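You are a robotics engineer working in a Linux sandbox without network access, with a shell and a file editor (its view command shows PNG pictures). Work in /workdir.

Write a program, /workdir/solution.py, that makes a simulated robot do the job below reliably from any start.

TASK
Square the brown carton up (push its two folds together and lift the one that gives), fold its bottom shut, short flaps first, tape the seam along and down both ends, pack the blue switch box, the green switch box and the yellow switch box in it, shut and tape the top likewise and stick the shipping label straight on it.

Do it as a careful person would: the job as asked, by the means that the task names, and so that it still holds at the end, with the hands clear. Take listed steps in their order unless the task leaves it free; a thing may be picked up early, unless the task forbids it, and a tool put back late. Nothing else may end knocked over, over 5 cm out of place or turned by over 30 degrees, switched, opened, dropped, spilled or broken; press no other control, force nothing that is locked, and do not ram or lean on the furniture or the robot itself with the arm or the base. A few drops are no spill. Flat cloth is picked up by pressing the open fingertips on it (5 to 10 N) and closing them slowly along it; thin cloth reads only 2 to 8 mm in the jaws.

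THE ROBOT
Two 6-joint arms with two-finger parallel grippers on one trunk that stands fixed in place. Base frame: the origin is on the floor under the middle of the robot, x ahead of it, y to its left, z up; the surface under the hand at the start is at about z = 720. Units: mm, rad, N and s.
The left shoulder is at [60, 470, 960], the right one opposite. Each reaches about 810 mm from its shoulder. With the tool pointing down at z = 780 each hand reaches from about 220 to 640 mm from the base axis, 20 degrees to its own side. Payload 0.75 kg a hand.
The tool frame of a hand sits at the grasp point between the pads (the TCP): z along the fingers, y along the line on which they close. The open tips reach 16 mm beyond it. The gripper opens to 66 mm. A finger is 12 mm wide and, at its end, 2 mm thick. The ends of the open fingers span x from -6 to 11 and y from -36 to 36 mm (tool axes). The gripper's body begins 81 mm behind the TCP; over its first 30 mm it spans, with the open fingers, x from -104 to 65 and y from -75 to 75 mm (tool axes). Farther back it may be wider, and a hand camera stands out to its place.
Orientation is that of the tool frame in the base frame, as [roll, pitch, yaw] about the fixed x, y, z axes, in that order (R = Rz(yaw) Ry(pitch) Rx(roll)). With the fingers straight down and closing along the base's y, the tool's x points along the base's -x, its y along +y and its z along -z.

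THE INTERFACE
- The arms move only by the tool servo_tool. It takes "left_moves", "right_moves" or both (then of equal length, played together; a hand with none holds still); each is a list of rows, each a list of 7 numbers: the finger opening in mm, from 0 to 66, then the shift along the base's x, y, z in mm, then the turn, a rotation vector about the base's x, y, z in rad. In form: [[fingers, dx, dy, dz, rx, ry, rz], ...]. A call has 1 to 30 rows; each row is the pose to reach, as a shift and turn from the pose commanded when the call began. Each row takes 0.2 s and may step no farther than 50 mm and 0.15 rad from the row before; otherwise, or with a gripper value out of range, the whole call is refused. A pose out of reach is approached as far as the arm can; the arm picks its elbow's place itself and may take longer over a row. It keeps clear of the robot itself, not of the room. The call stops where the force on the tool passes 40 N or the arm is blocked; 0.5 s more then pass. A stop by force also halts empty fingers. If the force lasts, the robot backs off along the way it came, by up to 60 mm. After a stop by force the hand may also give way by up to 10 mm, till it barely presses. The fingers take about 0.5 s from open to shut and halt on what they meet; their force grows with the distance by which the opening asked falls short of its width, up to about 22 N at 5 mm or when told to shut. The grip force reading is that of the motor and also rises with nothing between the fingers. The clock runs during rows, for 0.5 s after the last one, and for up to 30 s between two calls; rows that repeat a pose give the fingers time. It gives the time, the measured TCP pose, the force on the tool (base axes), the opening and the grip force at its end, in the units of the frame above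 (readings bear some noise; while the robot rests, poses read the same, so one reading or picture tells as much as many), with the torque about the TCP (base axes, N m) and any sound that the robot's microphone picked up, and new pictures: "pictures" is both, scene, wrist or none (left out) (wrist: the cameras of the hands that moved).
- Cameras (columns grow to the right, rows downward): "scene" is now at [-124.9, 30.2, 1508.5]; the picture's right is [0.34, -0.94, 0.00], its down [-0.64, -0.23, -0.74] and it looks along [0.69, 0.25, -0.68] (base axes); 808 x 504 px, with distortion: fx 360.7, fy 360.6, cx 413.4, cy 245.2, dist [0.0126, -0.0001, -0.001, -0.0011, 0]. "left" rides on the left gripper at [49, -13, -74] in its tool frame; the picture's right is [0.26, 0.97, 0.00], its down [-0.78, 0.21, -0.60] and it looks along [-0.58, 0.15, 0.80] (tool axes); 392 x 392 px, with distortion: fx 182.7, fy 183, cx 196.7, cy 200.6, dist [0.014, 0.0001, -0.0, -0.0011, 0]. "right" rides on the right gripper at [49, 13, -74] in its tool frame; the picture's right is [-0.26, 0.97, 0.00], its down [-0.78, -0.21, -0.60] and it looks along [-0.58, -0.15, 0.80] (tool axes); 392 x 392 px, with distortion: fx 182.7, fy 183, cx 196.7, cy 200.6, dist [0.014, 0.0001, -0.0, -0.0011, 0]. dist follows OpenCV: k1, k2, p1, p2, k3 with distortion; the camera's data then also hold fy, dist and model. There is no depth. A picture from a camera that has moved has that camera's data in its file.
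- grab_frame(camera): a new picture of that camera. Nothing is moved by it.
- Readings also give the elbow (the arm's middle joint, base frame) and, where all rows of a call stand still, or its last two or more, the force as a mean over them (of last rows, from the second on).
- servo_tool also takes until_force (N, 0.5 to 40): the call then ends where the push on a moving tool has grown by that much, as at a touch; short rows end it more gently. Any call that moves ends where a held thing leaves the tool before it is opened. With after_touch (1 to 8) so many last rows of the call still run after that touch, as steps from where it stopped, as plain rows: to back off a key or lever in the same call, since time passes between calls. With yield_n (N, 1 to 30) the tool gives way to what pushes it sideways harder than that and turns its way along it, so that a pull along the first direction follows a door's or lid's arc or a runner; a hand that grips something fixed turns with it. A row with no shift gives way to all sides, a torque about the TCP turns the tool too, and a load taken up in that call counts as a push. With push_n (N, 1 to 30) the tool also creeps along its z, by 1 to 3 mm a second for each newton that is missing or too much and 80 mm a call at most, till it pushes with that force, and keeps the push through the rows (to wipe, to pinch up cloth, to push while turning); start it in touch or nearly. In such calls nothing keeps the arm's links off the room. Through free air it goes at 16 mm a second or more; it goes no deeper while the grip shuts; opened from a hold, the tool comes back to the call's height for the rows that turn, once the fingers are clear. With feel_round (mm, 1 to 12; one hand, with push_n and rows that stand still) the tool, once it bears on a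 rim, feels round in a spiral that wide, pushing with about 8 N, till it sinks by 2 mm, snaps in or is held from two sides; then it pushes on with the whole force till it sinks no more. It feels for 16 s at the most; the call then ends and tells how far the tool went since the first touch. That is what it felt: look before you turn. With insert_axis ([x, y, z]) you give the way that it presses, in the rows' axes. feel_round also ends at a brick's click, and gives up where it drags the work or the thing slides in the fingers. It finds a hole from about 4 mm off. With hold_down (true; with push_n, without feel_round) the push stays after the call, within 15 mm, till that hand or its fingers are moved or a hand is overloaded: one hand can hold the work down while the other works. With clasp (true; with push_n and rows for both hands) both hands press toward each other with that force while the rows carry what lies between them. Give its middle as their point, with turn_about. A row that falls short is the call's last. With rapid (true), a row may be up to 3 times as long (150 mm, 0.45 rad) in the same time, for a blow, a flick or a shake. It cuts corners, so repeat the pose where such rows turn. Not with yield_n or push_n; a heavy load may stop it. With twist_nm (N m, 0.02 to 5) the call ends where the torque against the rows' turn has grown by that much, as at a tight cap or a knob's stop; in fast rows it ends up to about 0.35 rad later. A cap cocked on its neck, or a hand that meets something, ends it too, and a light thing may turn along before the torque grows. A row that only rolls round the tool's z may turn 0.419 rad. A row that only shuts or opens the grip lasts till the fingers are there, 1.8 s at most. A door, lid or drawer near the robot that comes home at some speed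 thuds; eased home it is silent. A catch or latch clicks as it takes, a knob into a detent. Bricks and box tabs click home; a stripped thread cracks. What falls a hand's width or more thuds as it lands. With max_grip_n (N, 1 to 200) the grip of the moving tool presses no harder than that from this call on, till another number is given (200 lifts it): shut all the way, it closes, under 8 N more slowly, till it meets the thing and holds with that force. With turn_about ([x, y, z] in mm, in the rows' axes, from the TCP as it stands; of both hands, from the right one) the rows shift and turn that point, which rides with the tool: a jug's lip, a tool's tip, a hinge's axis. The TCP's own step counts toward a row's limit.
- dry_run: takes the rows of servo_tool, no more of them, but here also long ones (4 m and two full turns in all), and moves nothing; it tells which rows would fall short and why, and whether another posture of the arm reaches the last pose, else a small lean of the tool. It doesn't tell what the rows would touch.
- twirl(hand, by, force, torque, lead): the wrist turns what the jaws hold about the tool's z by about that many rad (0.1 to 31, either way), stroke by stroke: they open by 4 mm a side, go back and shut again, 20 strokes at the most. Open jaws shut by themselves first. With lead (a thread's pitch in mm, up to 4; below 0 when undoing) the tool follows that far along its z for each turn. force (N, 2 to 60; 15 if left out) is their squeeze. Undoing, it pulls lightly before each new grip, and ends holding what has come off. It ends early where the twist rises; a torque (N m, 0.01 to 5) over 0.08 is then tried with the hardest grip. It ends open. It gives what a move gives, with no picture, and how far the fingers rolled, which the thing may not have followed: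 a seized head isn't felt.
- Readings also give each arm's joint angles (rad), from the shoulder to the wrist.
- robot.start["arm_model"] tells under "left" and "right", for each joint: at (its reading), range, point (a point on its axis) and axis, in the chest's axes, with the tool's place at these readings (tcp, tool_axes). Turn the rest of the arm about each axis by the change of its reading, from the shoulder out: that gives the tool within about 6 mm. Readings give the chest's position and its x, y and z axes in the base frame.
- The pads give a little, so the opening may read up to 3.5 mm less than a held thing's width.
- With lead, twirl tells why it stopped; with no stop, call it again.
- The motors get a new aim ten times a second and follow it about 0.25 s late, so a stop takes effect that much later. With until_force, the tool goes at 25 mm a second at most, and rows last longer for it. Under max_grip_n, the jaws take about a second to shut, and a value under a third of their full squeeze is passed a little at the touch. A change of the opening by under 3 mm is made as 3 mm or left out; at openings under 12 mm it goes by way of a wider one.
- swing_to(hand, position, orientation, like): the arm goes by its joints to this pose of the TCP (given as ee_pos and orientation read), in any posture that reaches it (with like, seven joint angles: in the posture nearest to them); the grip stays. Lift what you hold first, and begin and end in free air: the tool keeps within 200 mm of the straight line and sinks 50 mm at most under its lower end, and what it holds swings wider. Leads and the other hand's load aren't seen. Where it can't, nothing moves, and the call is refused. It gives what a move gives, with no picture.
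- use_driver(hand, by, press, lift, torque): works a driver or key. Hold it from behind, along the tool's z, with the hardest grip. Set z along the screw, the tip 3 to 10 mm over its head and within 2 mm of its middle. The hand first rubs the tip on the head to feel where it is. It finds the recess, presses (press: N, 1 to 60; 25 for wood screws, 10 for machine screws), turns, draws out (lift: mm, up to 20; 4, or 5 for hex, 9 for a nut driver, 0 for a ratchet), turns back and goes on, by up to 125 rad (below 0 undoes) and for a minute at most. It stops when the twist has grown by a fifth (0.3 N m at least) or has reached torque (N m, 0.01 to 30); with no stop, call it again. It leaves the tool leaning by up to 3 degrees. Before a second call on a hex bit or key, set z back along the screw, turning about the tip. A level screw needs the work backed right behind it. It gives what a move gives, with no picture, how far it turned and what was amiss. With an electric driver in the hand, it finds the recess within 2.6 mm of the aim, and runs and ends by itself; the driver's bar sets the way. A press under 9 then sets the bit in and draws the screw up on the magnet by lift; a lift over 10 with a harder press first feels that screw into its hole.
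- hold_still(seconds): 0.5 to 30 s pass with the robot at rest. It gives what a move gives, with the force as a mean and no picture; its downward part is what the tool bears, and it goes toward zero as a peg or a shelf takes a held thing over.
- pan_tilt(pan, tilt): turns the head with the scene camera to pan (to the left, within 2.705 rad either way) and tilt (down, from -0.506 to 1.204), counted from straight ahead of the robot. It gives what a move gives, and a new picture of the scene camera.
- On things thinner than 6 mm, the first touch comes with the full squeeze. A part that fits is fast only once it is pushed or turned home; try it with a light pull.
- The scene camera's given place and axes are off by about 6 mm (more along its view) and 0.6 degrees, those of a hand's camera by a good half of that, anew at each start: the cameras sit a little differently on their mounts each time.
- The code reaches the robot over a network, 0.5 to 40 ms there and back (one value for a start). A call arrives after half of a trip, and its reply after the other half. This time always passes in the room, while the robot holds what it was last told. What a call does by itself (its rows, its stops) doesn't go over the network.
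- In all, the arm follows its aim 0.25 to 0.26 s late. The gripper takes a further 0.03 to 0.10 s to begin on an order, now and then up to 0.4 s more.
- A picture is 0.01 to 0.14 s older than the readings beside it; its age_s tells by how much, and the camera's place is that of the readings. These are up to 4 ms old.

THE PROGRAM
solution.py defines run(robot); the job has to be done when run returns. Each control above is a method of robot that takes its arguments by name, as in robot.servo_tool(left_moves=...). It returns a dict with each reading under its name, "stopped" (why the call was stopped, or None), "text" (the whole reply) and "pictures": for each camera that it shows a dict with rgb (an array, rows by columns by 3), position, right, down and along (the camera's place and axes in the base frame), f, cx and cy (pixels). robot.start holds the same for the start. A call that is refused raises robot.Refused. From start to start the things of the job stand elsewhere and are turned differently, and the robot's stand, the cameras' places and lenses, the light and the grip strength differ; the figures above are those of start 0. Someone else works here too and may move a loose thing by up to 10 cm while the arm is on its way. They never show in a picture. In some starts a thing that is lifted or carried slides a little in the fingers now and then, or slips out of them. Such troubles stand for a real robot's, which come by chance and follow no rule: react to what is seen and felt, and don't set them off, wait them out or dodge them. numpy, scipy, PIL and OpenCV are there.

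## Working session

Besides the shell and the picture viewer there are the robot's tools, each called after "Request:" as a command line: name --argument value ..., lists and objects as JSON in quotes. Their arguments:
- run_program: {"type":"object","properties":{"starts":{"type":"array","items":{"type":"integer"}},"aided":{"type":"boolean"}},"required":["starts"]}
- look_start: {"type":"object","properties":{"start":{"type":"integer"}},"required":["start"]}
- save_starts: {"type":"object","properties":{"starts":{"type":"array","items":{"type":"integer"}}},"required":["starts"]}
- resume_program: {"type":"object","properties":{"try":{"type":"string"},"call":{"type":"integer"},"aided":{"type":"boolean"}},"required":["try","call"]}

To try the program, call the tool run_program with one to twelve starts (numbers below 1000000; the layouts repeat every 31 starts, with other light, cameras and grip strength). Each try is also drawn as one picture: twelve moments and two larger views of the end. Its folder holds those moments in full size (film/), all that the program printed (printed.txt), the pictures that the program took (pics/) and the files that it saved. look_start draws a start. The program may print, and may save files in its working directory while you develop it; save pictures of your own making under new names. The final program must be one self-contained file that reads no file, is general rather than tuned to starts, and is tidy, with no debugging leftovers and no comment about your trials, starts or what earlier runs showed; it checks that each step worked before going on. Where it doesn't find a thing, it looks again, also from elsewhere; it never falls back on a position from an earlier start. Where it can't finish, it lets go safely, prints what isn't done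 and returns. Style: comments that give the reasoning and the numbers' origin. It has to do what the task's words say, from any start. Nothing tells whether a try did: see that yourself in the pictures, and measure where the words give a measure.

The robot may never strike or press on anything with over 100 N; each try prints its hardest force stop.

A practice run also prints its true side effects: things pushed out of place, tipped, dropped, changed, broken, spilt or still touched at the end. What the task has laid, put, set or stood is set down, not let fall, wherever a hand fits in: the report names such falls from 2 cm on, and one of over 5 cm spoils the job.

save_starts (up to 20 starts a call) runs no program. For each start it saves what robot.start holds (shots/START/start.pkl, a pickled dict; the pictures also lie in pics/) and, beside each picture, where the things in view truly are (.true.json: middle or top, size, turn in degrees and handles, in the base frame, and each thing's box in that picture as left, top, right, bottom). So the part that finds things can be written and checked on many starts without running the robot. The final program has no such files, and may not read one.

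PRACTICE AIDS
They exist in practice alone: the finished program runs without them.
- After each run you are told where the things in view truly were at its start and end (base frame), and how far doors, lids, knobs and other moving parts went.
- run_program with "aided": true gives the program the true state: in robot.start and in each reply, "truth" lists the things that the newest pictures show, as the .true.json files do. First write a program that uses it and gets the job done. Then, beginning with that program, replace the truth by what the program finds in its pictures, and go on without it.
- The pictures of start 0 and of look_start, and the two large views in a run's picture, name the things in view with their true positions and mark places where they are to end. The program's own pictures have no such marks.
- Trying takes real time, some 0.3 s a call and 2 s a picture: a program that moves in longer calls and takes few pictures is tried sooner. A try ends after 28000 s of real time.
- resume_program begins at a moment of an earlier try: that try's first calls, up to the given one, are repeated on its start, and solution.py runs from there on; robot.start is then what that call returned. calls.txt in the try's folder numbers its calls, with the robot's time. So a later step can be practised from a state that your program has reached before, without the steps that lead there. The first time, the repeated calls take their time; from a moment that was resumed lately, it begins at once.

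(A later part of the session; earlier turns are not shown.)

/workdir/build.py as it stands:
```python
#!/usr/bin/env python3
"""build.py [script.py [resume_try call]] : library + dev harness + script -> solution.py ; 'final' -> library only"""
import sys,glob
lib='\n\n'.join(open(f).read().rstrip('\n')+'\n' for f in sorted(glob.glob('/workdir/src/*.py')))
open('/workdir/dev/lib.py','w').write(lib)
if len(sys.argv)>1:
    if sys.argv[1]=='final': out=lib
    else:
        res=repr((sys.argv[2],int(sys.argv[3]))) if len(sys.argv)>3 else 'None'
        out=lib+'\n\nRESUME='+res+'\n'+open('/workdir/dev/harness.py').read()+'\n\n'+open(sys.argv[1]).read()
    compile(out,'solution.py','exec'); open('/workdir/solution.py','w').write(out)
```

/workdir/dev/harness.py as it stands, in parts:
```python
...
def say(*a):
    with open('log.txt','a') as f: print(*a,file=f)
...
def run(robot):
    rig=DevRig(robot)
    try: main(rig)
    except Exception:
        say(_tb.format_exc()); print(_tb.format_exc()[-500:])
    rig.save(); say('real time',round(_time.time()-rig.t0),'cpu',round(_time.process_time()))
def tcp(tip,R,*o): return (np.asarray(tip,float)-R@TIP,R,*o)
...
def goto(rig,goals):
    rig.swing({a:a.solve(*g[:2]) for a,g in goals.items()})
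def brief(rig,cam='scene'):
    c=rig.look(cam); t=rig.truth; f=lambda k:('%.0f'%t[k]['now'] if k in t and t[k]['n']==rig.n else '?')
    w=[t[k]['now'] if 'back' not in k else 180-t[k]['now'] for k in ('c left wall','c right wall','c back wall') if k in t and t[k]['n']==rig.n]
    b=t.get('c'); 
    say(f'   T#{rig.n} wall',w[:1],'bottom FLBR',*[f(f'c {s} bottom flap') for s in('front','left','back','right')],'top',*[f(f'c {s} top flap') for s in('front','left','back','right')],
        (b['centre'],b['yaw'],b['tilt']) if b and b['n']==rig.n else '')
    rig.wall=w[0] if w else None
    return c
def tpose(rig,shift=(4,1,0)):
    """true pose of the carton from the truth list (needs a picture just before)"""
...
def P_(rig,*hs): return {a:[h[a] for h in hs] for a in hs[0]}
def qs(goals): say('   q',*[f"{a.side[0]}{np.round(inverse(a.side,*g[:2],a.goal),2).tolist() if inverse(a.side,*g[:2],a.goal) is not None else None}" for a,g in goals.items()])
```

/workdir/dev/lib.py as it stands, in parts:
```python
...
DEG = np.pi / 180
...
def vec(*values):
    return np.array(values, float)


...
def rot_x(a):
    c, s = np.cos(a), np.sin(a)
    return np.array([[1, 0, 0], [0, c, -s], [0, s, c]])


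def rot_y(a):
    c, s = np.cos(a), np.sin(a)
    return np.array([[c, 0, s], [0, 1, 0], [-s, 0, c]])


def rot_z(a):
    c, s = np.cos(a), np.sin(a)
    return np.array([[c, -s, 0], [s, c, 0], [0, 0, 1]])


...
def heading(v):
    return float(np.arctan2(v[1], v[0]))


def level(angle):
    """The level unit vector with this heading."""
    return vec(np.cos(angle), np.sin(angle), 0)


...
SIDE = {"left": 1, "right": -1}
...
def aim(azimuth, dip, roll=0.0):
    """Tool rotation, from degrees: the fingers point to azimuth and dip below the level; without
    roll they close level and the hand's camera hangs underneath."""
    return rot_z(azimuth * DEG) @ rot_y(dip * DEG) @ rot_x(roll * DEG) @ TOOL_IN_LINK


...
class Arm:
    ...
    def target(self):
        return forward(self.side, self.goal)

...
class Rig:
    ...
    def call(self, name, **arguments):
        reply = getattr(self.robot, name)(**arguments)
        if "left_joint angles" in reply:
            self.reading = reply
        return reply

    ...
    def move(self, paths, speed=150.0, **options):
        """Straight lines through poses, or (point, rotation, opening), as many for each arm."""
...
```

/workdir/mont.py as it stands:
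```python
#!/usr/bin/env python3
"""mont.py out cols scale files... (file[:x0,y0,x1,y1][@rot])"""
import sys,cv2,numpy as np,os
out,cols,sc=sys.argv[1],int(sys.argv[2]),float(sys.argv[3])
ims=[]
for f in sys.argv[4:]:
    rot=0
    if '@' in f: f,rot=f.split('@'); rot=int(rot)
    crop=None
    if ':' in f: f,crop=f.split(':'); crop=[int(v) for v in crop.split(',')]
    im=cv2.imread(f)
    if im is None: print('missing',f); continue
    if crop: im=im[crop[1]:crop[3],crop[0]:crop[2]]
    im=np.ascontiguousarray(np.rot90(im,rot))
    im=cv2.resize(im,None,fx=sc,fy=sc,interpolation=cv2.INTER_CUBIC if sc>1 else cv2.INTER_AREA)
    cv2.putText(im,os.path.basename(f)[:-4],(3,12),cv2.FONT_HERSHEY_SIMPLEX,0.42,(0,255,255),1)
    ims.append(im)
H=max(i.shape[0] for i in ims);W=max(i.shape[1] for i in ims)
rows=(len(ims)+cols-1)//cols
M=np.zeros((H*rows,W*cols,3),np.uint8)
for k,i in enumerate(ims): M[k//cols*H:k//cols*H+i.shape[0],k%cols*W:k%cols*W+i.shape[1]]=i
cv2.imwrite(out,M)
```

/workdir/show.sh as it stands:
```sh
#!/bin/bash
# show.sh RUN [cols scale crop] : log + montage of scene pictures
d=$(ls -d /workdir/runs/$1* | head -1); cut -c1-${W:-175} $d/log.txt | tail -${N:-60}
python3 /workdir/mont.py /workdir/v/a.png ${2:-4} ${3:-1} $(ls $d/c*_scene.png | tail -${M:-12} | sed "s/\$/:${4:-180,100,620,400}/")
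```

View /workdir/v/a.png

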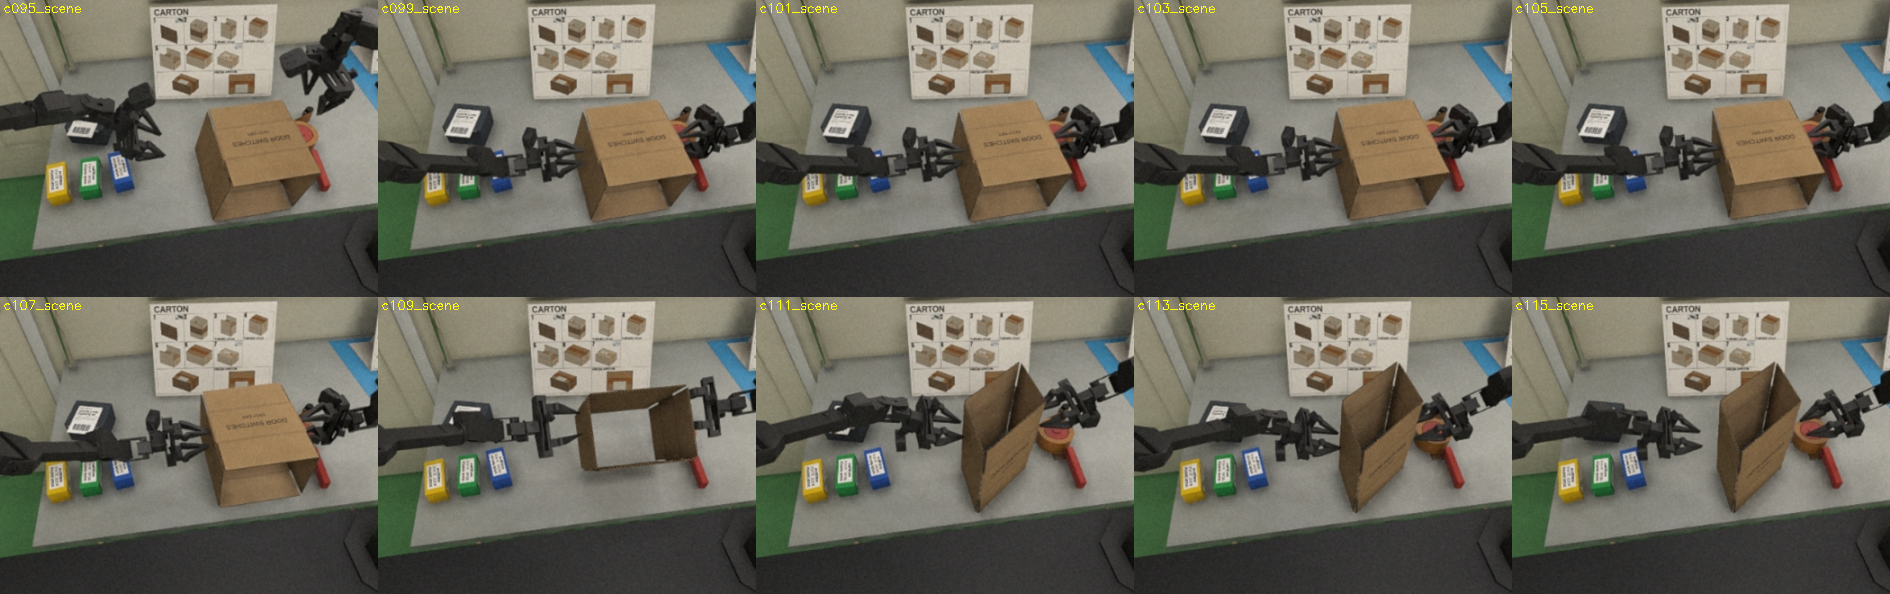

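```bash
cd /workdir; cat > dev/s5.py <<'E'
def main(rig):
    L,A=rig.arms
    az=-87.81*DEG; mid=vec(394.4,-221.9,803.4)+level(az)*17.2
    def hands(mid,az,turn,dip,out):
        T=rot_z(az)@rot_x(-turn*DEG); o={}
        for arm,s in ((L,-1),(A,1)):
            R=T@aim(90+90*s,0,90*s); R=R@rot_y(-dip*DEG); o[arm]=tcp(mid+T@vec(s*(112+out),0,38),R,50)
        return o
    push=lambda az,f:{L:level(az)*f,A:-level(az)*f}
    to=vec(400,-220,720+131); az2=-90*DEG
    rig.move(P_(rig,hands(mid+50*Z,az,0,0,0)),60,push=push(az,14))
    for ks in ((0.15,0.3),(0.45,0.6),(0.75,),(0.9,),(1,)):
        rig.move(P_(rig,*[hands(mid+(to-mid)*vec(k,k,0)+85*Z,az+(az2-az)*k,90*k,20*k,0) for k in ks]),100,push=push(az+(az2-az)*ks[-1],14)); brief(rig)
        (p,R),w,fl=tpose(rig); say('      tips in carton',[(R.T@(a.tip-p)).round(1) for a in rig.arms])
    rig.move(P_(rig,hands(to+1*Z,az2,90,20,0)),50,push=push(az2,14)); brief(rig)
    rig.move(P_(rig,hands(to+1*Z,az2,90,20,0)),50,push=push(az2,3))
    rig.move(P_(rig,hands(to,az2,90,20,30)),50); brief(rig)
E
python3 build.py dev/s5.py 024_start1 107
```

```text
(no output)
```

Request:
resume_program --try "024_start1" --call 107 --aided true

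```text
start 1: the program ran to its end; ended at 127 s after 16 calls; force stops 0; side effects: none; picture: runs/025_start1/film.png
truly, at the start (base frame, mm): blue switch box middle [446.0, 123.0, 743.0], turned 10.0 degrees; brown carton inside top [331.0, -77.0, 803.0], turned -87.0 degrees; green switch box middle [434.0, 207.0, 743.0], turned 2.0 degrees; yellow switch box middle [428.0, 296.0, 743.0], turned 9.0 degrees; shipping label middle [609.0, 221.0, 795.0], turned -105.0 degrees; brown carton left wall middle [373.0, -44.0, 728.0], turned to 2.0 degrees (shut 90.0, open 0.0); brown carton left bottom flap middle [286.0, -49.0, 728.0], turned to 0.0 degrees (shut 90.0, open 0.0); brown carton front bottom flap middle [284.0, -80.0, 722.0], turned to 0.0 degrees (shut 90.0, open 0.0); brown carton left top flap middle [461.0, -39.0, 728.0], turned to 0.0 degrees (shut 90.0, open 0.0); brown carton front top flap middle [466.0, -69.0, 722.0], turned to 0.0 degrees (shut 90.0, open 0.0); brown carton back wall middle [385.0, -234.0, 731.0], turned to 178.0 degrees (shut 90.0, open 0.0); brown carton back bottom flap middle [293.0, -239.0, 731.0], turned to 0.0 degrees (shut 90.0, open 0.0); brown carton back top flap middle [476.0, -229.0, 731.0], turned to 0.0 degrees (shut 90.0, open 0.0); label feeder middle [634.0, 214.0, 757.0], turned -105.0 degrees
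truly, at the end (base frame, mm): brown carton middle [266.0, -228.0, 851.0], turned -50.0 degrees; blue switch box middle [446.0, 123.0, 743.0], turned 10.0 degrees; brown carton inside top [328.0, -175.0, 896.0], turned -50.0 degrees; green switch box middle [434.0, 207.0, 743.0], turned 2.0 degrees; yellow switch box middle [428.0, 296.0, 743.0], turned 9.0 degrees; shipping label middle [609.0, 221.0, 795.0], turned -105.0 degrees; brown carton right wall middle [418.0, -301.0, 851.0], turned to 57.7 degrees (shut 90.0, open 0.0); brown carton right bottom flap middle [418.0, -301.0, 939.0], turned to -0.0 degrees (shut 90.0, open 0.0); brown carton right top flap middle [418.0, -301.0, 764.0], turned to -0.0 degrees (shut 90.0, open 0.0); red tape gun middle [449.0, -437.0, 749.0], turned -5.0 degrees; brown carton back wall middle [427.0, -203.0, 851.0], turned to 122.3 degrees (shut 90.0, open 0.0); brown carton back bottom flap middle [427.0, -203.0, 943.0], turned to 0.0 degrees (shut 90.0, open 0.0); brown carton back top flap middle [427.0, -203.0, 760.0], turned to 0.0 degrees (shut 90.0, open 0.0); brown carton left wall middle [275.0, -130.0, 851.0], turned to 57.7 degrees (shut 90.0, open 0.0); brown carton left bottom flap middle [275.0, -130.0, 939.0], turned to -0.0 degrees (shut 90.0, open 0.0); brown carton left top flap middle [275.0, -130.0, 764.0], turned to -0.0 degrees (shut 90.0, open 0.0)
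truly, parts that move: brown carton left wall turns from 90 (shut) to 0 (open) degrees: 2 at the start, 2 to 91.1 on the way, 57.7 at the end; brown carton left bottom flap turns from 90 (shut) to 0 (open) degrees: 0 at the start, 0 to 0 on the way, -0 at the end; brown carton front bottom flap turns from 90 (shut) to 0 (open) degrees: 0 at the start, 0 to 0.7 on the way, 0.6 at the end; brown carton left top flap turns from 90 (shut) to 0 (open) degrees: 0 at the start, 0 to 0 on the way, -0 at the end; brown carton front top flap turns from 90 (shut) to 0 (open) degrees: 0 at the start, 0 to 0.6 on the way, 0.6 at the end; brown carton back wall turns from 90 (shut) to 0 (open) degrees: 178 at the start, 88.9 to 178 on the way, 122.3 at the end; brown carton back bottom flap turns from 90 (shut) to 0 (open) degrees: 0 at the start, 0 to 0 on the way, 0 at the end; brown carton back top flap turns from 90 (shut) to 0 (open) degrees: 0 at the start, 0 to 0 on the way, 0 at the end
```

```bash
cd /workdir; ./show.sh 025 4 1 200,70,620,400
```

```text
#108 t115.0 l tip[ 395.7 -124.7  888.3] e[ 4.8  2.5 -2.9] a[0.5 0.  0.5] F[ 1.7 11.4 -3.4] w49.9 
#108 t115.0 r tip[ 400.2 -353.5  892.1] e[ 0.7 -2.5  0.6] a[ 0.2  0.2 -0.5] F[  2.2 -14.4  -2.6] w50.0 
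#109 t117.1 l tip[ 411.9 -120.8  920.2] e[ 1.1  0.1 -1.9] a[ 0.3 -0.2  0.1] F[ 4.9  9.7 -3.7] w49.9 
#109 t117.1 r tip[ 417.2 -350.8  920.6] e[ 0.1 -6.  -1.5] a[-0.3 -0.2 -1. ] F[  2.3 -15.5  -2.7] w50.0 
   T#110 wall [91.1] bottom FLBR ? -0 0 -0 top ? -0 0 -0 ([356.0, -236.0, 813.0], -89.0, 27)
      tips in carton [array([-115.4,    0.7,  115.9]), array([114.6,   0.3, 120.7])]
#111 t119.3 l tip[ 428.2 -113.2  905.9] e[ 1.2  2.  -4.7] a[ 0.4 -0.3 -0.1] F[-0.6 13.  -3.8] w49.9 
#111 t119.3 r tip[ 430.2 -344.3  909.8] e[-0.5 -5.2 -0.9] a[-0.  -0.2 -0.7] F[ -0.7 -14.2  -1.7] w50.0 
   T#112 wall [90.5] bottom FLBR ? -0 0 -0 top ? -0 0 -0 ([328.0, -229.0, 837.0], -90.0, 53)
      tips in carton [array([-115.1,    2. ,  115.8]), array([116. ,  -0.1, 120.9])]
#113 t120.7 l tip[ 430.2 -111.4  899.3] e[-2.5  1.  -3.5] a[ 0.5 -0.5 -0.3] F[-3.7 17.5 -0.3] w49.9 
#113 t120.7 r tip[ 436.6 -342.9  901.9] e[ 1.4 -6.5 -1. ] a[-0.1 -0.5 -0.7] F[  0.1 -14.1  -1.8] w50.0 
   T#114 wall [89.4] bottom FLBR ? -0 0 -0 top ? -0 0 -0 ([318.0, -226.0, 854.0], -89.0, 67)
      tips in carton [array([-113.1,    2.1,  116. ]), array([118.4,  -0.2, 121.5])]
#115 t122.0 l tip[ 438.  -107.4  893.1] e[ 1.4  2.4 -1.2] a[ 0.1 -0.6 -0.2] F[-3.1 17.1  2. ] w50.0 
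#115 t122.0 r tip[ 437.4 -339.7  892.8] e[-0.3 -5.9 -1.4] a[-0.2 -0.5 -0.8] F[ -2.5 -14.    0.6] w50.0 
   T#116 wall [90.3] bottom FLBR 1 -0 0 -0 top ? -0 ? -0 ([321.0, -223.0, 852.0], -91.0, 90)
      tips in carton [array([-115.7,  -41.5,  109.8]), array([116.6, -40.4, 112.4])]
#117 t123.3 l tip[ 435.4 -110.8  889. ] e[-2.5 -2.8  0.6] a[ 0.1 -0.6 -0.6] F[-2.2  6.5  1.3] w50.0 
#117 t123.3 r tip[ 437.5 -328.6  887.7] e[-0.4  3.4 -0.6] a[-0.2  0.   0.6] F[-1.3 -2.8  1.5] w50.0 
   T#118 wall [68.5] bottom FLBR ? -0 0 -0 top ? -0 0 -0 ([304.0, -220.0, 851.0], -68.0, 90)
      tips in carton [array([-53.6, -37.2, 157.1]), array([149.4, -36.1,  78.2])]
#119 t124.7 l tip[ 403.9 -131.5  858.2] e[-33.2 -23.5   6. ] a[-0.7  0.  -3.4] F[-3.9  3.2  2.3] w50.0 
#119 t124.7 r tip[ 428.6 -307.4  852.3] e[-8.4 24.6  0.2] a[0.4 0.  3.5] F[-2.4 -0.8  0.9] w50.0 
   T#120 wall [57.7] bottom FLBR ? -0 0 -0 top ? -0 0 -0 ([266.0, -228.0, 851.0], -50.0, 90)
#121 t125.4 l tip[ 433.5 -113.   854.5] e[-4.3 -5.   2.3] a[-0.6 -0.2 -0.7] F[-2.7  3.7  0.9] w50.0 
#121 t125.4 r tip[ 436.5 -325.1  851. ] e[-1.3  6.9 -1.1] a[ 0.3 -0.1  0.6] F[-1.4  0.5  0.4] w50.0 
#122 t126.5 l tip[438.2 -78.3 849.8] e[ 0.2 -0.3 -1.1] a[ 0.  -0.2 -0. ] F[ 4.  -3.7 -2.7] w50.0 
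#122 t126.5 r tip[ 437.8 -362.   851.2] e[-0.2 -0.   0.2] a[-0.1 -0.2  0. ] F[-2.4  0.5  0.9] w50.0 
   T#123 wall [57.7] bottom FLBR ? -0 0 -0 top ? -0 0 -0 ([266.0, -228.0, 851.0], -50.0, 90)
real time 33 cpu 1
```

View /workdir/v/a.png

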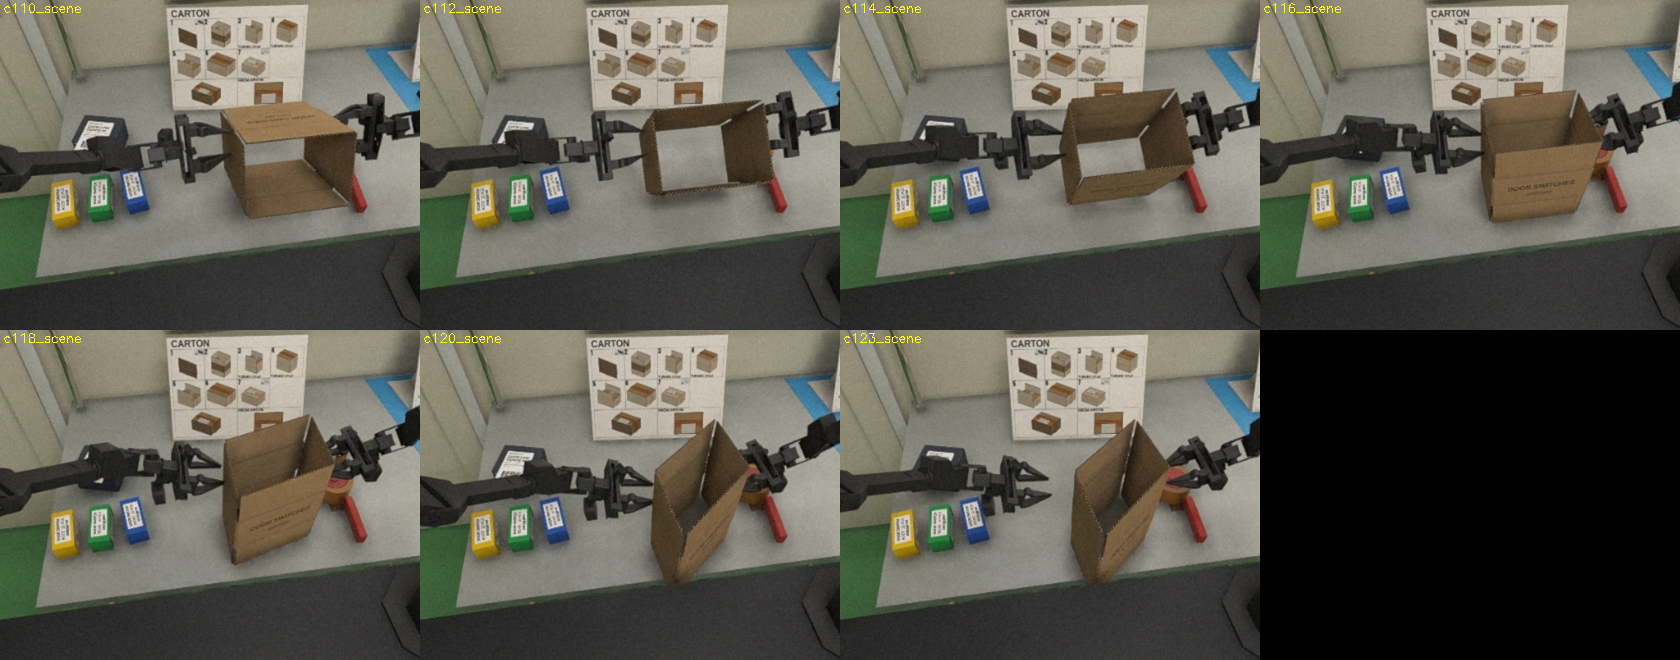

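```bash
cd /workdir; cat > dev/s5.py <<'E'
def main(rig):
    L,A=rig.arms
    az=-87.81*DEG; mid=vec(394.4,-221.9,803.4)+level(az)*17.2
    def hands(mid,az,turn,dip,out):
        T=rot_z(az)@rot_x(-turn*DEG); o={}
        for arm,s in ((L,-1),(A,1)):
            R=T@aim(90+90*s,0,90*s); R=R@rot_y(-dip*DEG); o[arm]=tcp(mid+T@vec(s*(112+out),0,38),R,50)
        return o
    push=lambda az,f:{L:level(az)*f,A:-level(az)*f}
    to=vec(400,-220,720+131); az2=-90*DEG
    def see():
        brief(rig); (p,R),w,fl=tpose(rig); say('      tips in carton',[(R.T@(a.tip-p)).round(1) for a in rig.arms]); return abs((R.T@(L.tip-p))[1])<15
    for ks in ((0.15,0.3,0.45,0.6),(0.75,0.9,1)):
        rig.move(P_(rig,*[hands(mid+(to-mid)*vec(k,k,0)+85*Z,az+(az2-az)*k,90*k,0,0) for k in ks]),100,push=push(az+(az2-az)*ks[-1],10)); see()
    to[2]=mid[2]+85
    rig.call('hold_still',seconds=6); see()
    for dip in (5,10,14,18,22,26,32):
        rig.move(P_(rig,hands(to,az2,90,dip,0)),50,push=push(az2,10)); say('dip',dip)
        if not see(): break
E
python3 build.py dev/s5.py 024_start1 107
```

```text
(no output)
```

Request:
resume_program --try "024_start1" --call 107 --aided true

```text
start 1: the program ran to its end; ended at 130 s after 14 calls; force stops 0; side effects: ship carton right is still touched; ship carton back is still touched; ship carton left bottom is still touched; picture: runs/026_start1/film.png
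truly, at the start (base frame, mm): blue switch box middle [446.0, 123.0, 743.0], turned 10.0 degrees; brown carton inside top [331.0, -77.0, 803.0], turned -87.0 degrees; green switch box middle [434.0, 207.0, 743.0], turned 2.0 degrees; yellow switch box middle [428.0, 296.0, 743.0], turned 9.0 degrees; shipping label middle [609.0, 221.0, 795.0], turned -105.0 degrees; brown carton left wall middle [373.0, -44.0, 728.0], turned to 2.0 degrees (shut 90.0, open 0.0); brown carton left bottom flap middle [286.0, -49.0, 728.0], turned to 0.0 degrees (shut 90.0, open 0.0); brown carton front bottom flap middle [284.0, -80.0, 722.0], turned to 0.0 degrees (shut 90.0, open 0.0); brown carton left top flap middle [461.0, -39.0, 728.0], turned to 0.0 degrees (shut 90.0, open 0.0); brown carton front top flap middle [466.0, -69.0, 722.0], turned to 0.0 degrees (shut 90.0, open 0.0); brown carton back wall middle [385.0, -234.0, 731.0], turned to 178.0 degrees (shut 90.0, open 0.0); brown carton back bottom flap middle [293.0, -239.0, 731.0], turned to 0.0 degrees (shut 90.0, open 0.0); brown carton back top flap middle [476.0, -229.0, 731.0], turned to 0.0 degrees (shut 90.0, open 0.0); label feeder middle [634.0, 214.0, 757.0], turned -105.0 degrees
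truly, at the end (base frame, mm): brown carton middle [299.0, -217.0, 851.0], turned -111.0 degrees; blue switch box middle [446.0, 123.0, 743.0], turned 10.0 degrees; green switch box middle [434.0, 207.0, 743.0], turned 2.0 degrees; yellow switch box middle [428.0, 296.0, 743.0], turned 9.0 degrees; shipping label middle [609.0, 221.0, 795.0], turned -105.0 degrees; brown carton left wall middle [419.0, -113.0, 851.0], turned to 110.2 degrees (shut 90.0, open 0.0); brown carton left bottom flap middle [419.0, -113.0, 939.0], turned to -0.0 degrees (shut 90.0, open 0.0); brown carton right wall middle [342.0, -323.0, 851.0], turned to 110.2 degrees (shut 90.0, open 0.0); brown carton right bottom flap middle [342.0, -323.0, 939.0], turned to -0.0 degrees (shut 90.0, open 0.0); brown carton left top flap middle [419.0, -113.0, 764.0], turned to 0.0 degrees (shut 90.0, open 0.0); brown carton back wall middle [462.0, -219.0, 851.0], turned to 69.8 degrees (shut 90.0, open 0.0); brown carton back bottom flap middle [462.0, -219.0, 943.0], turned to 0.0 degrees (shut 90.0, open 0.0); brown carton right top flap middle [342.0, -323.0, 764.0], turned to -0.0 degrees (shut 90.0, open 0.0); red tape gun middle [449.0, -437.0, 749.0], turned -5.0 degrees; brown carton back top flap middle [462.0, -219.0, 760.0], turned to 0.1 degrees (shut 90.0, open 0.0); brown carton front bottom flap middle [299.0, -217.0, 943.0], turned to 0.6 degrees (shut 90.0, open 0.0)
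truly, parts that move: brown carton left wall turns from 90 (shut) to 0 (open) degrees: 2 at the start, 2 to 110.2 on the way, 110.2 at the end; brown carton left bottom flap turns from 90 (shut) to 0 (open) degrees: 0 at the start, 0 to 0 on the way, -0 at the end; brown carton front bottom flap turns from 90 (shut) to 0 (open) degrees: 0 at the start, 0 to 0.7 on the way, 0.6 at the end; brown carton left top flap turns from 90 (shut) to 0 (open) degrees: 0 at the start, 0 to 0 on the way, 0 at the end; brown carton front top flap turns from 90 (shut) to 0 (open) degrees: 0 at the start, 0 to 1 on the way, 1 at the end; brown carton back wall turns from 90 (shut) to 0 (open) degrees: 178 at the start, 69.8 to 178 on the way, 69.8 at the end; brown carton back bottom flap turns from 90 (shut) to 0 (open) degrees: 0 at the start, 0 to 0 on the way, 0 at the end; brown carton back top flap turns from 90 (shut) to 0 (open) degrees: 0 at the start, 0 to 0.1 on the way, 0.1 at the end
```

```bash
cd /workdir; cut -c1-130 runs/026_start1/log.txt
```

```text
#108 t117.2 l tip[ 426.9 -114.4  906.4] e[-0.1  0.8 -4.2] a[ 0.5 -0.2 -0.2] F[-3.9 13.2  1.8] w50.1 
#108 t117.2 r tip[ 431.2 -343.5  909.2] e[ 0.5 -4.4 -1.5] a[-0.1 -0.3 -0.6] F[-2.1 -9.9  0.4] w50.0 
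   T#109 wall [90.2] bottom FLBR ? -0 0 -0 top ? -0 0 -0 ([327.0, -229.0, 837.0], -89.0, 53)
      tips in carton [array([-113.6,    3.1,  116.4]), array([115.6,  -0. , 121. ])]
#110 t119.3 l tip[ 435.5 -109.3  887.1] e[-2.3 -1.3 -1.3] a[ 0.2 -0.9 -0.4] F[-4.4 13.   1.2] w50.0 
#110 t119.3 r tip[ 440.5 -337.8  889.4] e[ 2.4 -5.8  0.9] a[ 0.2 -1.7 -0.7] F[ -0.9 -11.5   3.3] w50.0 
   T#111 wall [89.8] bottom FLBR ? -0 0 -0 top ? -0 0 -0 ([313.0, -222.0, 886.0], -90.0, 89)
      tips in carton [array([-112. ,    3.5,  115.6]), array([116.5,  -0.7, 121.6])]
   T#113 wall [89.8] bottom FLBR ? -0 0 -0 top ? -0 0 -0 ([314.0, -222.0, 887.0], -90.0, 89)
      tips in carton [array([-112.8,    3.4,  117.1]), array([116.1,  -0.4, 121.6])]
#114 t127.0 l tip[ 439.5 -106.8  886.2] e[ 1.5  1.2 -2.2] a[-0.1 -0.   0. ] F[ 4.5  5.4 -3.8] w50.0 
#114 t127.0 r tip[ 436.6 -336.3  887.8] e[-1.5 -4.3 -0.6] a[-0.  -0.4 -0.3] F[  2.4 -10.5  -4.1] w50.0 
dip 5
   T#115 wall [91.8] bottom FLBR 1 -0 0 -0 top ? -0 0 -0 ([313.0, -220.0, 888.0], -92.0, 90)
      tips in carton [array([-116.7,    3.3,  116.2]), array([112.7,  -0.7, 121.8])]
#116 t128.2 l tip[ 441.6 -105.4  887.9] e[ 3.5  2.6 -0.6] a[-0.3 -0.5  0.3] F[ 3.6  5.4 -4. ] w50.0 
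#116 t128.2 r tip[ 437.2 -335.5  887.2] e[-0.9 -3.5 -1.2] a[-0.1 -0.4 -0.3] F[  3.3 -10.2  -3.5] w50.0 
dip 10
   T#117 wall [92.1] bottom FLBR 1 -0 0 -0 top ? -0 0 -0 ([314.0, -219.0, 887.0], -92.0, 90)
      tips in carton [array([-117.9,    2.1,  116.2]), array([112.2,  -0.1, 122. ])]
#118 t129.2 l tip[ 443.6 -103.   888.1] e[ 5.4  5.  -0.4] a[-0.2 -0.5  0.6] F[ 1.   9.  -2.5] w49.9 
#118 t129.2 r tip[ 437.3 -334.4  887.1] e[-0.6 -2.4 -1.3] a[ 0.  -0.4  0.1] F[ 2.4 -9.9 -3.4] w50.0 
dip 14
   T#119 wall [92.9] bottom FLBR 1 -0 0 -0 top 1 -0 0 -0 ([315.0, -219.0, 888.0], -93.0, 90)
      tips in carton [array([-120.3,    2.5,  117.1]), array([111. ,  -0.5, 121.8])]
#120 t130.2 l tip[ 437.7 -108.7  889.3] e[-0.3 -0.7  0.8] a[-0.3 -0.2  0.1] F[ 1.4  3.1 -3.1] w50.1 
#120 t130.2 r tip[ 435.4 -327.2  888.4] e[-2.3  4.8 -0.1] a[ 0.2 -0.3  1. ] F[ 3.4 -3.8 -2.2] w50.0 
dip 18
   T#121 wall [110.2] bottom FLBR 1 -0 0 -0 top 1 0 0 -0 ([299.0, -217.0, 851.0], -111.0, 90)
      tips in carton [array([-147.4,  -37.9,   87. ]), array([ 58.1, -37.1, 161.1])]
real time 34 cpu 1
```

```bash
cd /workdir; cat > dev/s6.py <<'E'
def main(rig):
    L,A=rig.arms
    brief(rig); (p0,Rc),w,fl=tpose(rig)
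    a=p0+Rc@vec(-110,0,0); b=p0+Rc@vec(110+160*np.cos(w),0,160*np.sin(w)); mid=(a+b)/2; mid[2]=875; az=heading(b-a); say(a,b,az/DEG)
    def hands(mid,az,w,out=0,op=30):
        half=np.sqrt(220**2+160**2+2*220*160*np.cos(w))/2-op/2/np.tan(w/2)+3.5/np.sin(w/2)+out
        return {L:tcp(mid-half*level(az),aim(az/DEG,25),op),A:tcp(mid+half*level(az),aim(min(az/DEG+180,126),25),op)}
    h=hands(mid,az,w,55); qs(h)
    rig.move({x:[(x.target[0]+vec(0,40*SIDE[x.side],60),x.target[1])] for x in rig.arms})
    goto(rig,{x:(v[0]+Z*60,v[1]) for x,v in h.items()}); rig.move(P_(rig,h))
    rig.move(P_(rig,hands(mid,az,w,0)),50); brief(rig)
    to=vec(400,-220,875); az2=-54*DEG
    rig.move(P_(rig,*[hands(mid+(to-mid)*k,az+(az2-az)*k,w+(90*DEG-w)*k) for k in (0.25,0.5,0.75,1)]),60); brief(rig)
    rig.move(P_(rig,*[hands(to,az2,t*DEG) for t in (100,110)]),60); brief(rig)
    rig.move(P_(rig,*[hands(to,az2,t*DEG) for t in (100,90,80,70)]),60); brief(rig)
    rig.move(P_(rig,*[hands(to,az2,t*DEG) for t in (90,110,120,130)]),60); brief(rig)
    rig.move(P_(rig,*[hands(to,az2,t*DEG) for t in (140,)]),60); brief(rig)
    rig.call('hold_still',seconds=10)
    rig.move(P_(rig,*[hands(to,az2,t*DEG) for t in (120,100,90,80,70)]),60); brief(rig)
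    rig.move(P_(rig,hands(to,az2,70*DEG,40)),60); brief(rig)
    rig.call('hold_still',seconds=10); brief(rig)
E
python3 build.py dev/s6.py 024_start1 115
```

```text
(no output)
```

Request:
resume_program --try "024_start1" --call 115 --aided true

```text
start 1: the program ran to its end; ended at 125 s after 2 calls; force stops 0; side effects: none; picture: runs/027_start1/film.png
truly, at the start (base frame, mm): blue switch box middle [446.0, 123.0, 743.0], turned 10.0 degrees; brown carton inside top [331.0, -77.0, 803.0], turned -87.0 degrees; green switch box middle [434.0, 207.0, 743.0], turned 2.0 degrees; yellow switch box middle [428.0, 296.0, 743.0], turned 9.0 degrees; shipping label middle [609.0, 221.0, 795.0], turned -105.0 degrees; brown carton left wall middle [373.0, -44.0, 728.0], turned to 2.0 degrees (shut 90.0, open 0.0); brown carton left bottom flap middle [286.0, -49.0, 728.0], turned to 0.0 degrees (shut 90.0, open 0.0); brown carton front bottom flap middle [284.0, -80.0, 722.0], turned to 0.0 degrees (shut 90.0, open 0.0); brown carton left top flap middle [461.0, -39.0, 728.0], turned to 0.0 degrees (shut 90.0, open 0.0); brown carton front top flap middle [466.0, -69.0, 722.0], turned to 0.0 degrees (shut 90.0, open 0.0); brown carton back wall middle [385.0, -234.0, 731.0], turned to 178.0 degrees (shut 90.0, open 0.0); brown carton back bottom flap middle [293.0, -239.0, 731.0], turned to 0.0 degrees (shut 90.0, open 0.0); brown carton back top flap middle [476.0, -229.0, 731.0], turned to 0.0 degrees (shut 90.0, open 0.0); label feeder middle [634.0, 214.0, 757.0], turned -105.0 degrees
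truly, at the end (base frame, mm): brown carton middle [335.0, -229.0, 851.0], turned -53.0 degrees; blue switch box middle [446.0, 123.0, 743.0], turned 10.0 degrees; brown carton inside top [400.0, -179.0, 896.0], turned -53.0 degrees; green switch box middle [434.0, 207.0, 743.0], turned 2.0 degrees; yellow switch box middle [428.0, 296.0, 743.0], turned 9.0 degrees; shipping label middle [609.0, 221.0, 795.0], turned -105.0 degrees; brown carton right bottom flap middle [483.0, -310.0, 939.0], turned to -0.0 degrees (shut 90.0, open 0.0); brown carton right wall middle [483.0, -310.0, 851.0], turned to 57.8 degrees (shut 90.0, open 0.0); brown carton left bottom flap middle [350.0, -131.0, 939.0], turned to -0.0 degrees (shut 90.0, open 0.0); brown carton left wall middle [350.0, -131.0, 851.0], turned to 57.8 degrees (shut 90.0, open 0.0); red tape gun middle [449.0, -437.0, 749.0], turned -5.0 degrees; brown carton right top flap middle [483.0, -310.0, 764.0], turned to -0.0 degrees (shut 90.0, open 0.0); brown carton back bottom flap middle [497.0, -212.0, 943.0], turned to 0.0 degrees (shut 90.0, open 0.0); brown carton left top flap middle [350.0, -131.0, 764.0], turned to -0.0 degrees (shut 90.0, open 0.0); brown carton back wall middle [497.0, -212.0, 851.0], turned to 122.2 degrees (shut 90.0, open 0.0); brown carton front bottom flap middle [335.0, -228.0, 943.0], turned to 0.6 degrees (shut 90.0, open 0.0)
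truly, parts that move: brown carton left wall turns from 90 (shut) to 0 (open) degrees: 2 at the start, 2 to 90.8 on the way, 57.8 at the end; brown carton left bottom flap turns from 90 (shut) to 0 (open) degrees: 0 at the start, 0 to 0 on the way, -0 at the end; brown carton front bottom flap turns from 90 (shut) to 0 (open) degrees: 0 at the start, 0 to 0.7 on the way, 0.6 at the end; brown carton left top flap turns from 90 (shut) to 0 (open) degrees: 0 at the start, 0 to 0 on the way, -0 at the end; brown carton front top flap turns from 90 (shut) to 0 (open) degrees: 0 at the start, 0 to 0 on the way, 0 at the end; brown carton back wall turns from 90 (shut) to 0 (open) degrees: 178 at the start, 89.2 to 178 on the way, 122.2 at the end; brown carton back bottom flap turns from 90 (shut) to 0 (open) degrees: 0 at the start, 0 to 0 on the way, 0 at the end; brown carton back top flap turns from 90 (shut) to 0 (open) degrees: 0 at the start, 0 to 1.1 on the way, 1.1 at the end
       ~~~~^^^^^
  File "solution.py", line 836, in main
    goto(rig,{x:(v[0]+Z*60,v[1]) for x,v in h.items()}); rig.move(P_(rig,h))
    ~~~~^^^^^^^^^^^^^^^^^^^^^^^^^^^^^^^^^^^^^^^^^^^^^^^
  File "solution.py", line 800, in goto
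    rig.swing({a:a.solve(*g[:2]) for a,g in goals.items()})
                 ~~~~~~~^^^^^^^^
  File "solution.py", line 209, in solve
    raise Failed(f"the {self.side} hand cannot reach {np.round(p)}")
<run_path>.Failed: the right hand cannot reach [ 605. -329.  944.]
```

```bash
cd /workdir; W=130 ./show.sh 027 5 0.9 200,70,620,400
```

```text
   T#116 wall [57.8] bottom FLBR 1 -0 0 -0 top ? -0 1 -0 ([335.0, -229.0, 851.0], -53.0, 90)
[ 274.  -139.3  851.1] [ 566.2 -301.   851.6] -28.94507112737154
   q l[1.54, 0.76, 1.4, -1.45, 0.91, 2.0] rNone
#117 t124.7 l tip[439.  -36.9 910.5] e[ 1.   1.2 -0.6] a[-0.2 -0.1 -0. ] F[ 3.5 -3.7 -1.5] w50.0 
#117 t124.7 r tip[ 436.7 -401.8  909.8] e[-1.3  0.2 -1.2] a[-0.1  0.1 -0.1] F[ 0.4  0.3 -2.7] w50.0 
Traceback (most recent call last):
  File "solution.py", line 792, in run
    try: main(rig)
         ~~~~^^^^^
  File "solution.py", line 836, in main
    goto(rig,{x:(v[0]+Z*60,v[1]) for x,v in h.items()}); rig.move(P_(rig,h))
    ~~~~^^^^^^^^^^^^^^^^^^^^^^^^^^^^^^^^^^^^^^^^^^^^^^^
  File "solution.py", line 800, in goto
    rig.swing({a:a.solve(*g[:2]) for a,g in goals.items()})
                 ~~~~~~~^^^^^^^^
  File "solution.py", line 209, in solve
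    raise Failed(f"the {self.side} hand cannot reach {np.round(p)}")
<run_path>.Failed: the right hand cannot reach [ 605. -329.  944.]

real time 4 cpu 1
```

View /workdir/v/a.png

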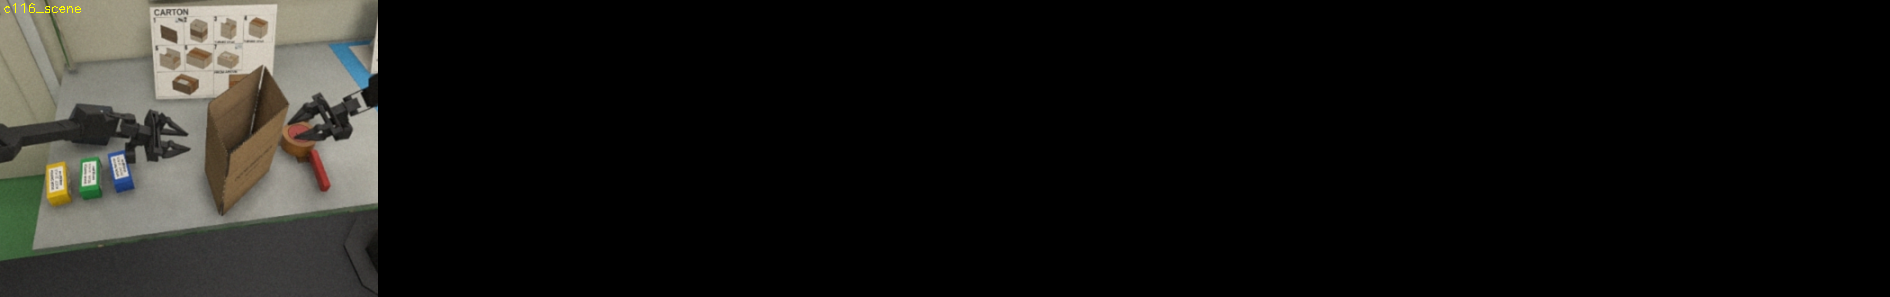

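```bash
cd /workdir; sed -i "s/say(_tb.format_exc()); print(_tb.format_exc()\[-500:\])/say('\\\\n'.join(l for l in _tb.format_exc().split('\\\\n')[3:] if l[:4]!='    '))/" dev/harness.py; grep -n "format_exc" dev/harness.py; sed -i 's/vec(0,40\*SIDE\[x.side\],60)/vec(0,50*SIDE[x.side],80)/' dev/s6.py; python3 build.py dev/s6.py 025_start1 123
```

```text
51:        say('\n'.join(l for l in _tb.format_exc().split('\n')[3:] if l[:4]!='    '))
```

Request:
resume_program --try "025_start1" --call 123 --aided true

```text
start 1: the program ran to its end; ended at 169 s after 23 calls; force stops 0; side effects: none; picture: runs/028_start1/film.png
truly, at the start (base frame, mm): blue switch box middle [446.0, 123.0, 743.0], turned 10.0 degrees; brown carton inside top [331.0, -77.0, 803.0], turned -87.0 degrees; green switch box middle [434.0, 207.0, 743.0], turned 2.0 degrees; yellow switch box middle [428.0, 296.0, 743.0], turned 9.0 degrees; shipping label middle [609.0, 221.0, 795.0], turned -105.0 degrees; brown carton left wall middle [373.0, -44.0, 728.0], turned to 2.0 degrees (shut 90.0, open 0.0); brown carton left bottom flap middle [286.0, -49.0, 728.0], turned to 0.0 degrees (shut 90.0, open 0.0); brown carton front bottom flap middle [284.0, -80.0, 722.0], turned to 0.0 degrees (shut 90.0, open 0.0); brown carton left top flap middle [461.0, -39.0, 728.0], turned to 0.0 degrees (shut 90.0, open 0.0); brown carton front top flap middle [466.0, -69.0, 722.0], turned to 0.0 degrees (shut 90.0, open 0.0); brown carton back wall middle [385.0, -234.0, 731.0], turned to 178.0 degrees (shut 90.0, open 0.0); brown carton back bottom flap middle [293.0, -239.0, 731.0], turned to 0.0 degrees (shut 90.0, open 0.0); brown carton back top flap middle [476.0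, -229.0, 731.0], turned to 0.0 degrees (shut 90.0, open 0.0); label feeder middle [634.0, 214.0, 757.0], turned -105.0 degrees
truly, at the end (base frame, mm): brown carton middle [316.0, -219.0, 851.0], turned -102.0 degrees; blue switch box middle [446.0, 123.0, 743.0], turned 10.0 degrees; green switch box middle [434.0, 207.0, 743.0], turned 2.0 degrees; yellow switch box middle [428.0, 296.0, 743.0], turned 9.0 degrees; shipping label middle [609.0, 221.0, 795.0], turned -105.0 degrees; brown carton right wall middle [375.0, -330.0, 851.0], turned to 101.5 degrees (shut 90.0, open 0.0); brown carton left wall middle [421.0, -111.0, 851.0], turned to 101.5 degrees (shut 90.0, open 0.0); red tape gun middle [449.0, -437.0, 749.0], turned -5.0 degrees; brown carton right bottom flap middle [375.0, -330.0, 939.0], turned to -0.0 degrees (shut 90.0, open 0.0); brown carton left bottom flap middle [421.0, -111.0, 939.0], turned to -0.0 degrees (shut 90.0, open 0.0); brown carton back wall middle [480.0, -222.0, 851.0], turned to 78.5 degrees (shut 90.0, open 0.0); brown carton back bottom flap middle [480.0, -222.0, 943.0], turned to 0.0 degrees (shut 90.0, open 0.0); brown carton front bottom flap middle [316.0, -219.0, 943.0], turned to 0.6 degrees (shut 90.0, open 0.0); brown carton right top flap middle [375.0, -330.0, 764.0], turned to -0.0 degrees (shut 90.0, open 0.0); brown carton left top flap middle [421.0, -111.0, 764.0], turned to -0.0 degrees (shut 90.0, open 0.0); brown carton back top flap middle [479.0, -222.0, 760.0], turned to 0.5 degrees (shut 90.0, open 0.0)
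truly, parts that move: brown carton left wall turns from 90 (shut) to 0 (open) degrees: 2 at the start, 2 to 135 on the way, 101.5 at the end; brown carton left bottom flap turns from 90 (shut) to 0 (open) degrees: 0 at the start, 0 to 0 on the way, -0 at the end; brown carton front bottom flap turns from 90 (shut) to 0 (open) degrees: 0 at the start, 0 to 0.7 on the way, 0.6 at the end; brown carton left top flap turns from 90 (shut) to 0 (open) degrees: 0 at the start, 0 to 0 on the way, -0 at the end; brown carton front top flap turns from 90 (shut) to 0 (open) degrees: 0 at the start, 0 to 1.2 on the way, 0.5 at the end; brown carton back wall turns from 90 (shut) to 0 (open) degrees: 178 at the start, 45 to 178 on the way, 78.5 at the end; brown carton back bottom flap turns from 90 (shut) to 0 (open) degrees: 0 at the start, 0 to 0 on the way, 0 at the end; brown carton back top flap turns from 90 (shut) to 0 (open) degrees: 0 at the start, 0 to 0.5 on the way, 0.5 at the end
```

```bash
cd /workdir; W=130 ./show.sh 028 5 0.9 200,70,620,400
```

```text
   T#124 wall [57.7] bottom FLBR ? -0 0 -0 top ? -0 0 -0 ([266.0, -228.0, 851.0], -50.0, 90)
[ 200.  -142.6  851.3] [ 500.9 -287.8  851.3] -25.762676832365102
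   q l[1.7, 0.82, 1.29, 1.82, -1.09, -1.17] r[0.02, 1.11, 0.7, 0.95, 1.99, -2.09]
#125 t128.0 l tip[439.2 -26.9 930.4] e[ 1.2  1.1 -0.7] a[-0.1 -0.1 -0. ] F[ 3.7 -3.5 -1.7] w50.0 
#125 t128.0 r tip[ 440.8 -412.8  931.5] e[ 2.8 -0.8  0.5] a[-0.1 -0.  -0.2] F[ 0.5  0.3 -3. ] w50.0 
#126 t133.9 l tip[ 167.4 -126.5  932.1] e[-0.9  0.8 -2.8] a[0.3 0.6 0.1] F[0.3 3.9 0.3] w50.0 
#126 t133.9 r tip[ 532.5 -303.3  935. ] e[ 0.1 -0.3  0.1] a[-0.2 -0.   0. ] F[-6.8  0.1 -0.5] w50.0 
#127 t134.8 l tip[ 168.  -127.8  875.4] e[-0.4 -0.4  0.4] a[ 0.1  0.  -0.2] F[-0.4 -1.4  0.9] w30.0 
#127 t134.8 r tip[ 532.4 -303.5  874.2] e[ 0.  -0.5 -0.8] a[-0.2  0.1  0. ] F[ 0.5 -0.6  0.8] w30.0 
#128 t136.6 l tip[ 214.6 -149.4  874.3] e[-3.3  1.9 -0.6] a[ 0.1  0.2 -0.1] F[-1.1  6.6  1.5] w30.2 
#128 t136.6 r tip[ 484.6 -282.3  875.6] e[ 1.6 -3.2  0.8] a[-0.3 -0.4 -0.2] F[ 6.5  0.1 -1.4] w30.3 
   T#129 wall [65.6] bottom FLBR 1 -0 0 -0 top 1 -0 ? -0 ([266.0, -234.0, 851.0], -51.0, 90)
#130 t139.5 l tip[ 325.7 -117.8  875.1] e[-0.3  0.3  0.1] a[-0.3  0.1  0.2] F[ 0.9 -3.8 -2.4] w29.7 
#130 t139.5 r tip[ 474.4 -321.9  875.7] e[0.4 0.  0.8] a[-0.3  0.   0. ] F[ 7.1 -0.5 -0.8] w30.1 
   T#131 wall [94.6] bottom FLBR 1 -0 0 -0 top ? -0 ? -0 ([315.0, -227.0, 851.0], -90.0, 90)
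#132 t140.5 l tip[ 336.7 -133.1  872.2] e[-1.2  1.5 -2.7] a[ 0.3  0.1 -0.2] F[-2.   5.1  1.2] w29.7 
#132 t140.5 r tip[ 463.3 -308.6  874.9] e[ 1.3 -3.3 -0.1] a[-0.1  0.  -0.2] F[ 5.3 -1.3 -1.6] w30.1 
   T#133 wall [112.7] bottom FLBR 1 -0 0 -0 top 1 -0 ? -0 ([320.0, -247.0, 851.0], -94.0, 90)
#134 t141.8 l tip[ 317.7 -105.2  875.8] e[0.7 0.5 0.8] a[ 0.2 -0.1  0.1] F[ 1.  -3.4 -2.1] w29.6 
#134 t141.8 r tip[ 482.4 -333.8  875.6] e[-0.7  0.6  0.7] a[-0.3 -0.3  0.2] F[-4.4 -0.1  0.9] w30.0 
   T#135 wall [93.6] bottom FLBR 1 -0 0 -0 top ? -0 ? -0 ([315.0, -225.0, 851.0], -88.0, 90)
#136 t143.8 l tip[ 350.3 -153.2  872.7] e[-1.7  0.7 -2.3] a[ 0.2  0.1 -0.2] F[-2.1  5.5  2.1] w29.6 
#136 t143.8 r tip[ 450.7 -289.9  874.7] e[ 2.6 -3.9 -0.3] a[-0.2 -0.1 -0.3] F[ 5.7 -2.2 -2.2] w30.0 
   T#137 wall [134.2] bottom FLBR 1 -0 0 -0 top 0 -0 0 -0 ([325.0, -265.0, 851.0], -102.0, 90)
#138 t144.8 l tip[ 361.7 -158.8  869.2] e[ 2.3  5.2 -5.6] a[0.4 0.5 0.5] F[-5.2 11.4  2.1] w29.9 
#138 t144.8 r tip[ 449.7 -295.1  873.6] e[  8.5 -19.4  -1.3] a[-0.4 -0.5 -2.1] F[ 7.6 -7.8 -1.5] w30.3 
   T#139 wall [135.0] bottom FLBR 1 -0 0 -0 top 0 -0 0 -0 ([322.0, -257.0, 852.0], -114.0, 90)
#141 t157.4 l tip[ 319.3 -106.5  875.6] e[ 2.3 -0.8  0.6] a[ 0.  -0.1  0. ] F[ 1.5 -4.3 -2.1] w29.6 
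#141 t157.4 r tip[ 483.9 -335.2  874.4] e[ 0.9 -0.9 -0.6] a[-0.1  0.2 -0. ] F[-4.5  0.4  0.8] w30.0 
   T#142 wall [101.5] bottom FLBR 1 -0 0 -0 top ? -0 0 -0 ([316.0, -219.0, 851.0], -102.0, 90)
#143 t158.8 l tip[293.8 -72.8 875.7] e[0.4 0.5 0.7] a[-0.  -0.2  0.1] F[ 2.1 -4.8 -2. ] w29.6 
#143 t158.8 r tip[ 506.8 -366.8  874.2] e[ 0.2 -0.1 -0.7] a[-0.3 -0.  -0.1] F[-6.1  1.1  1.2] w30.0 
   T#144 wall [101.5] bottom FLBR 1 -0 0 -0 top ? -0 0 -0 ([316.0, -219.0, 851.0], -102.0, 90)
   T#146 wall [101.5] bottom FLBR 1 -0 0 -0 top ? -0 0 -0 ([316.0, -219.0, 851.0], -102.0, 90)
real time 84 cpu 1
```

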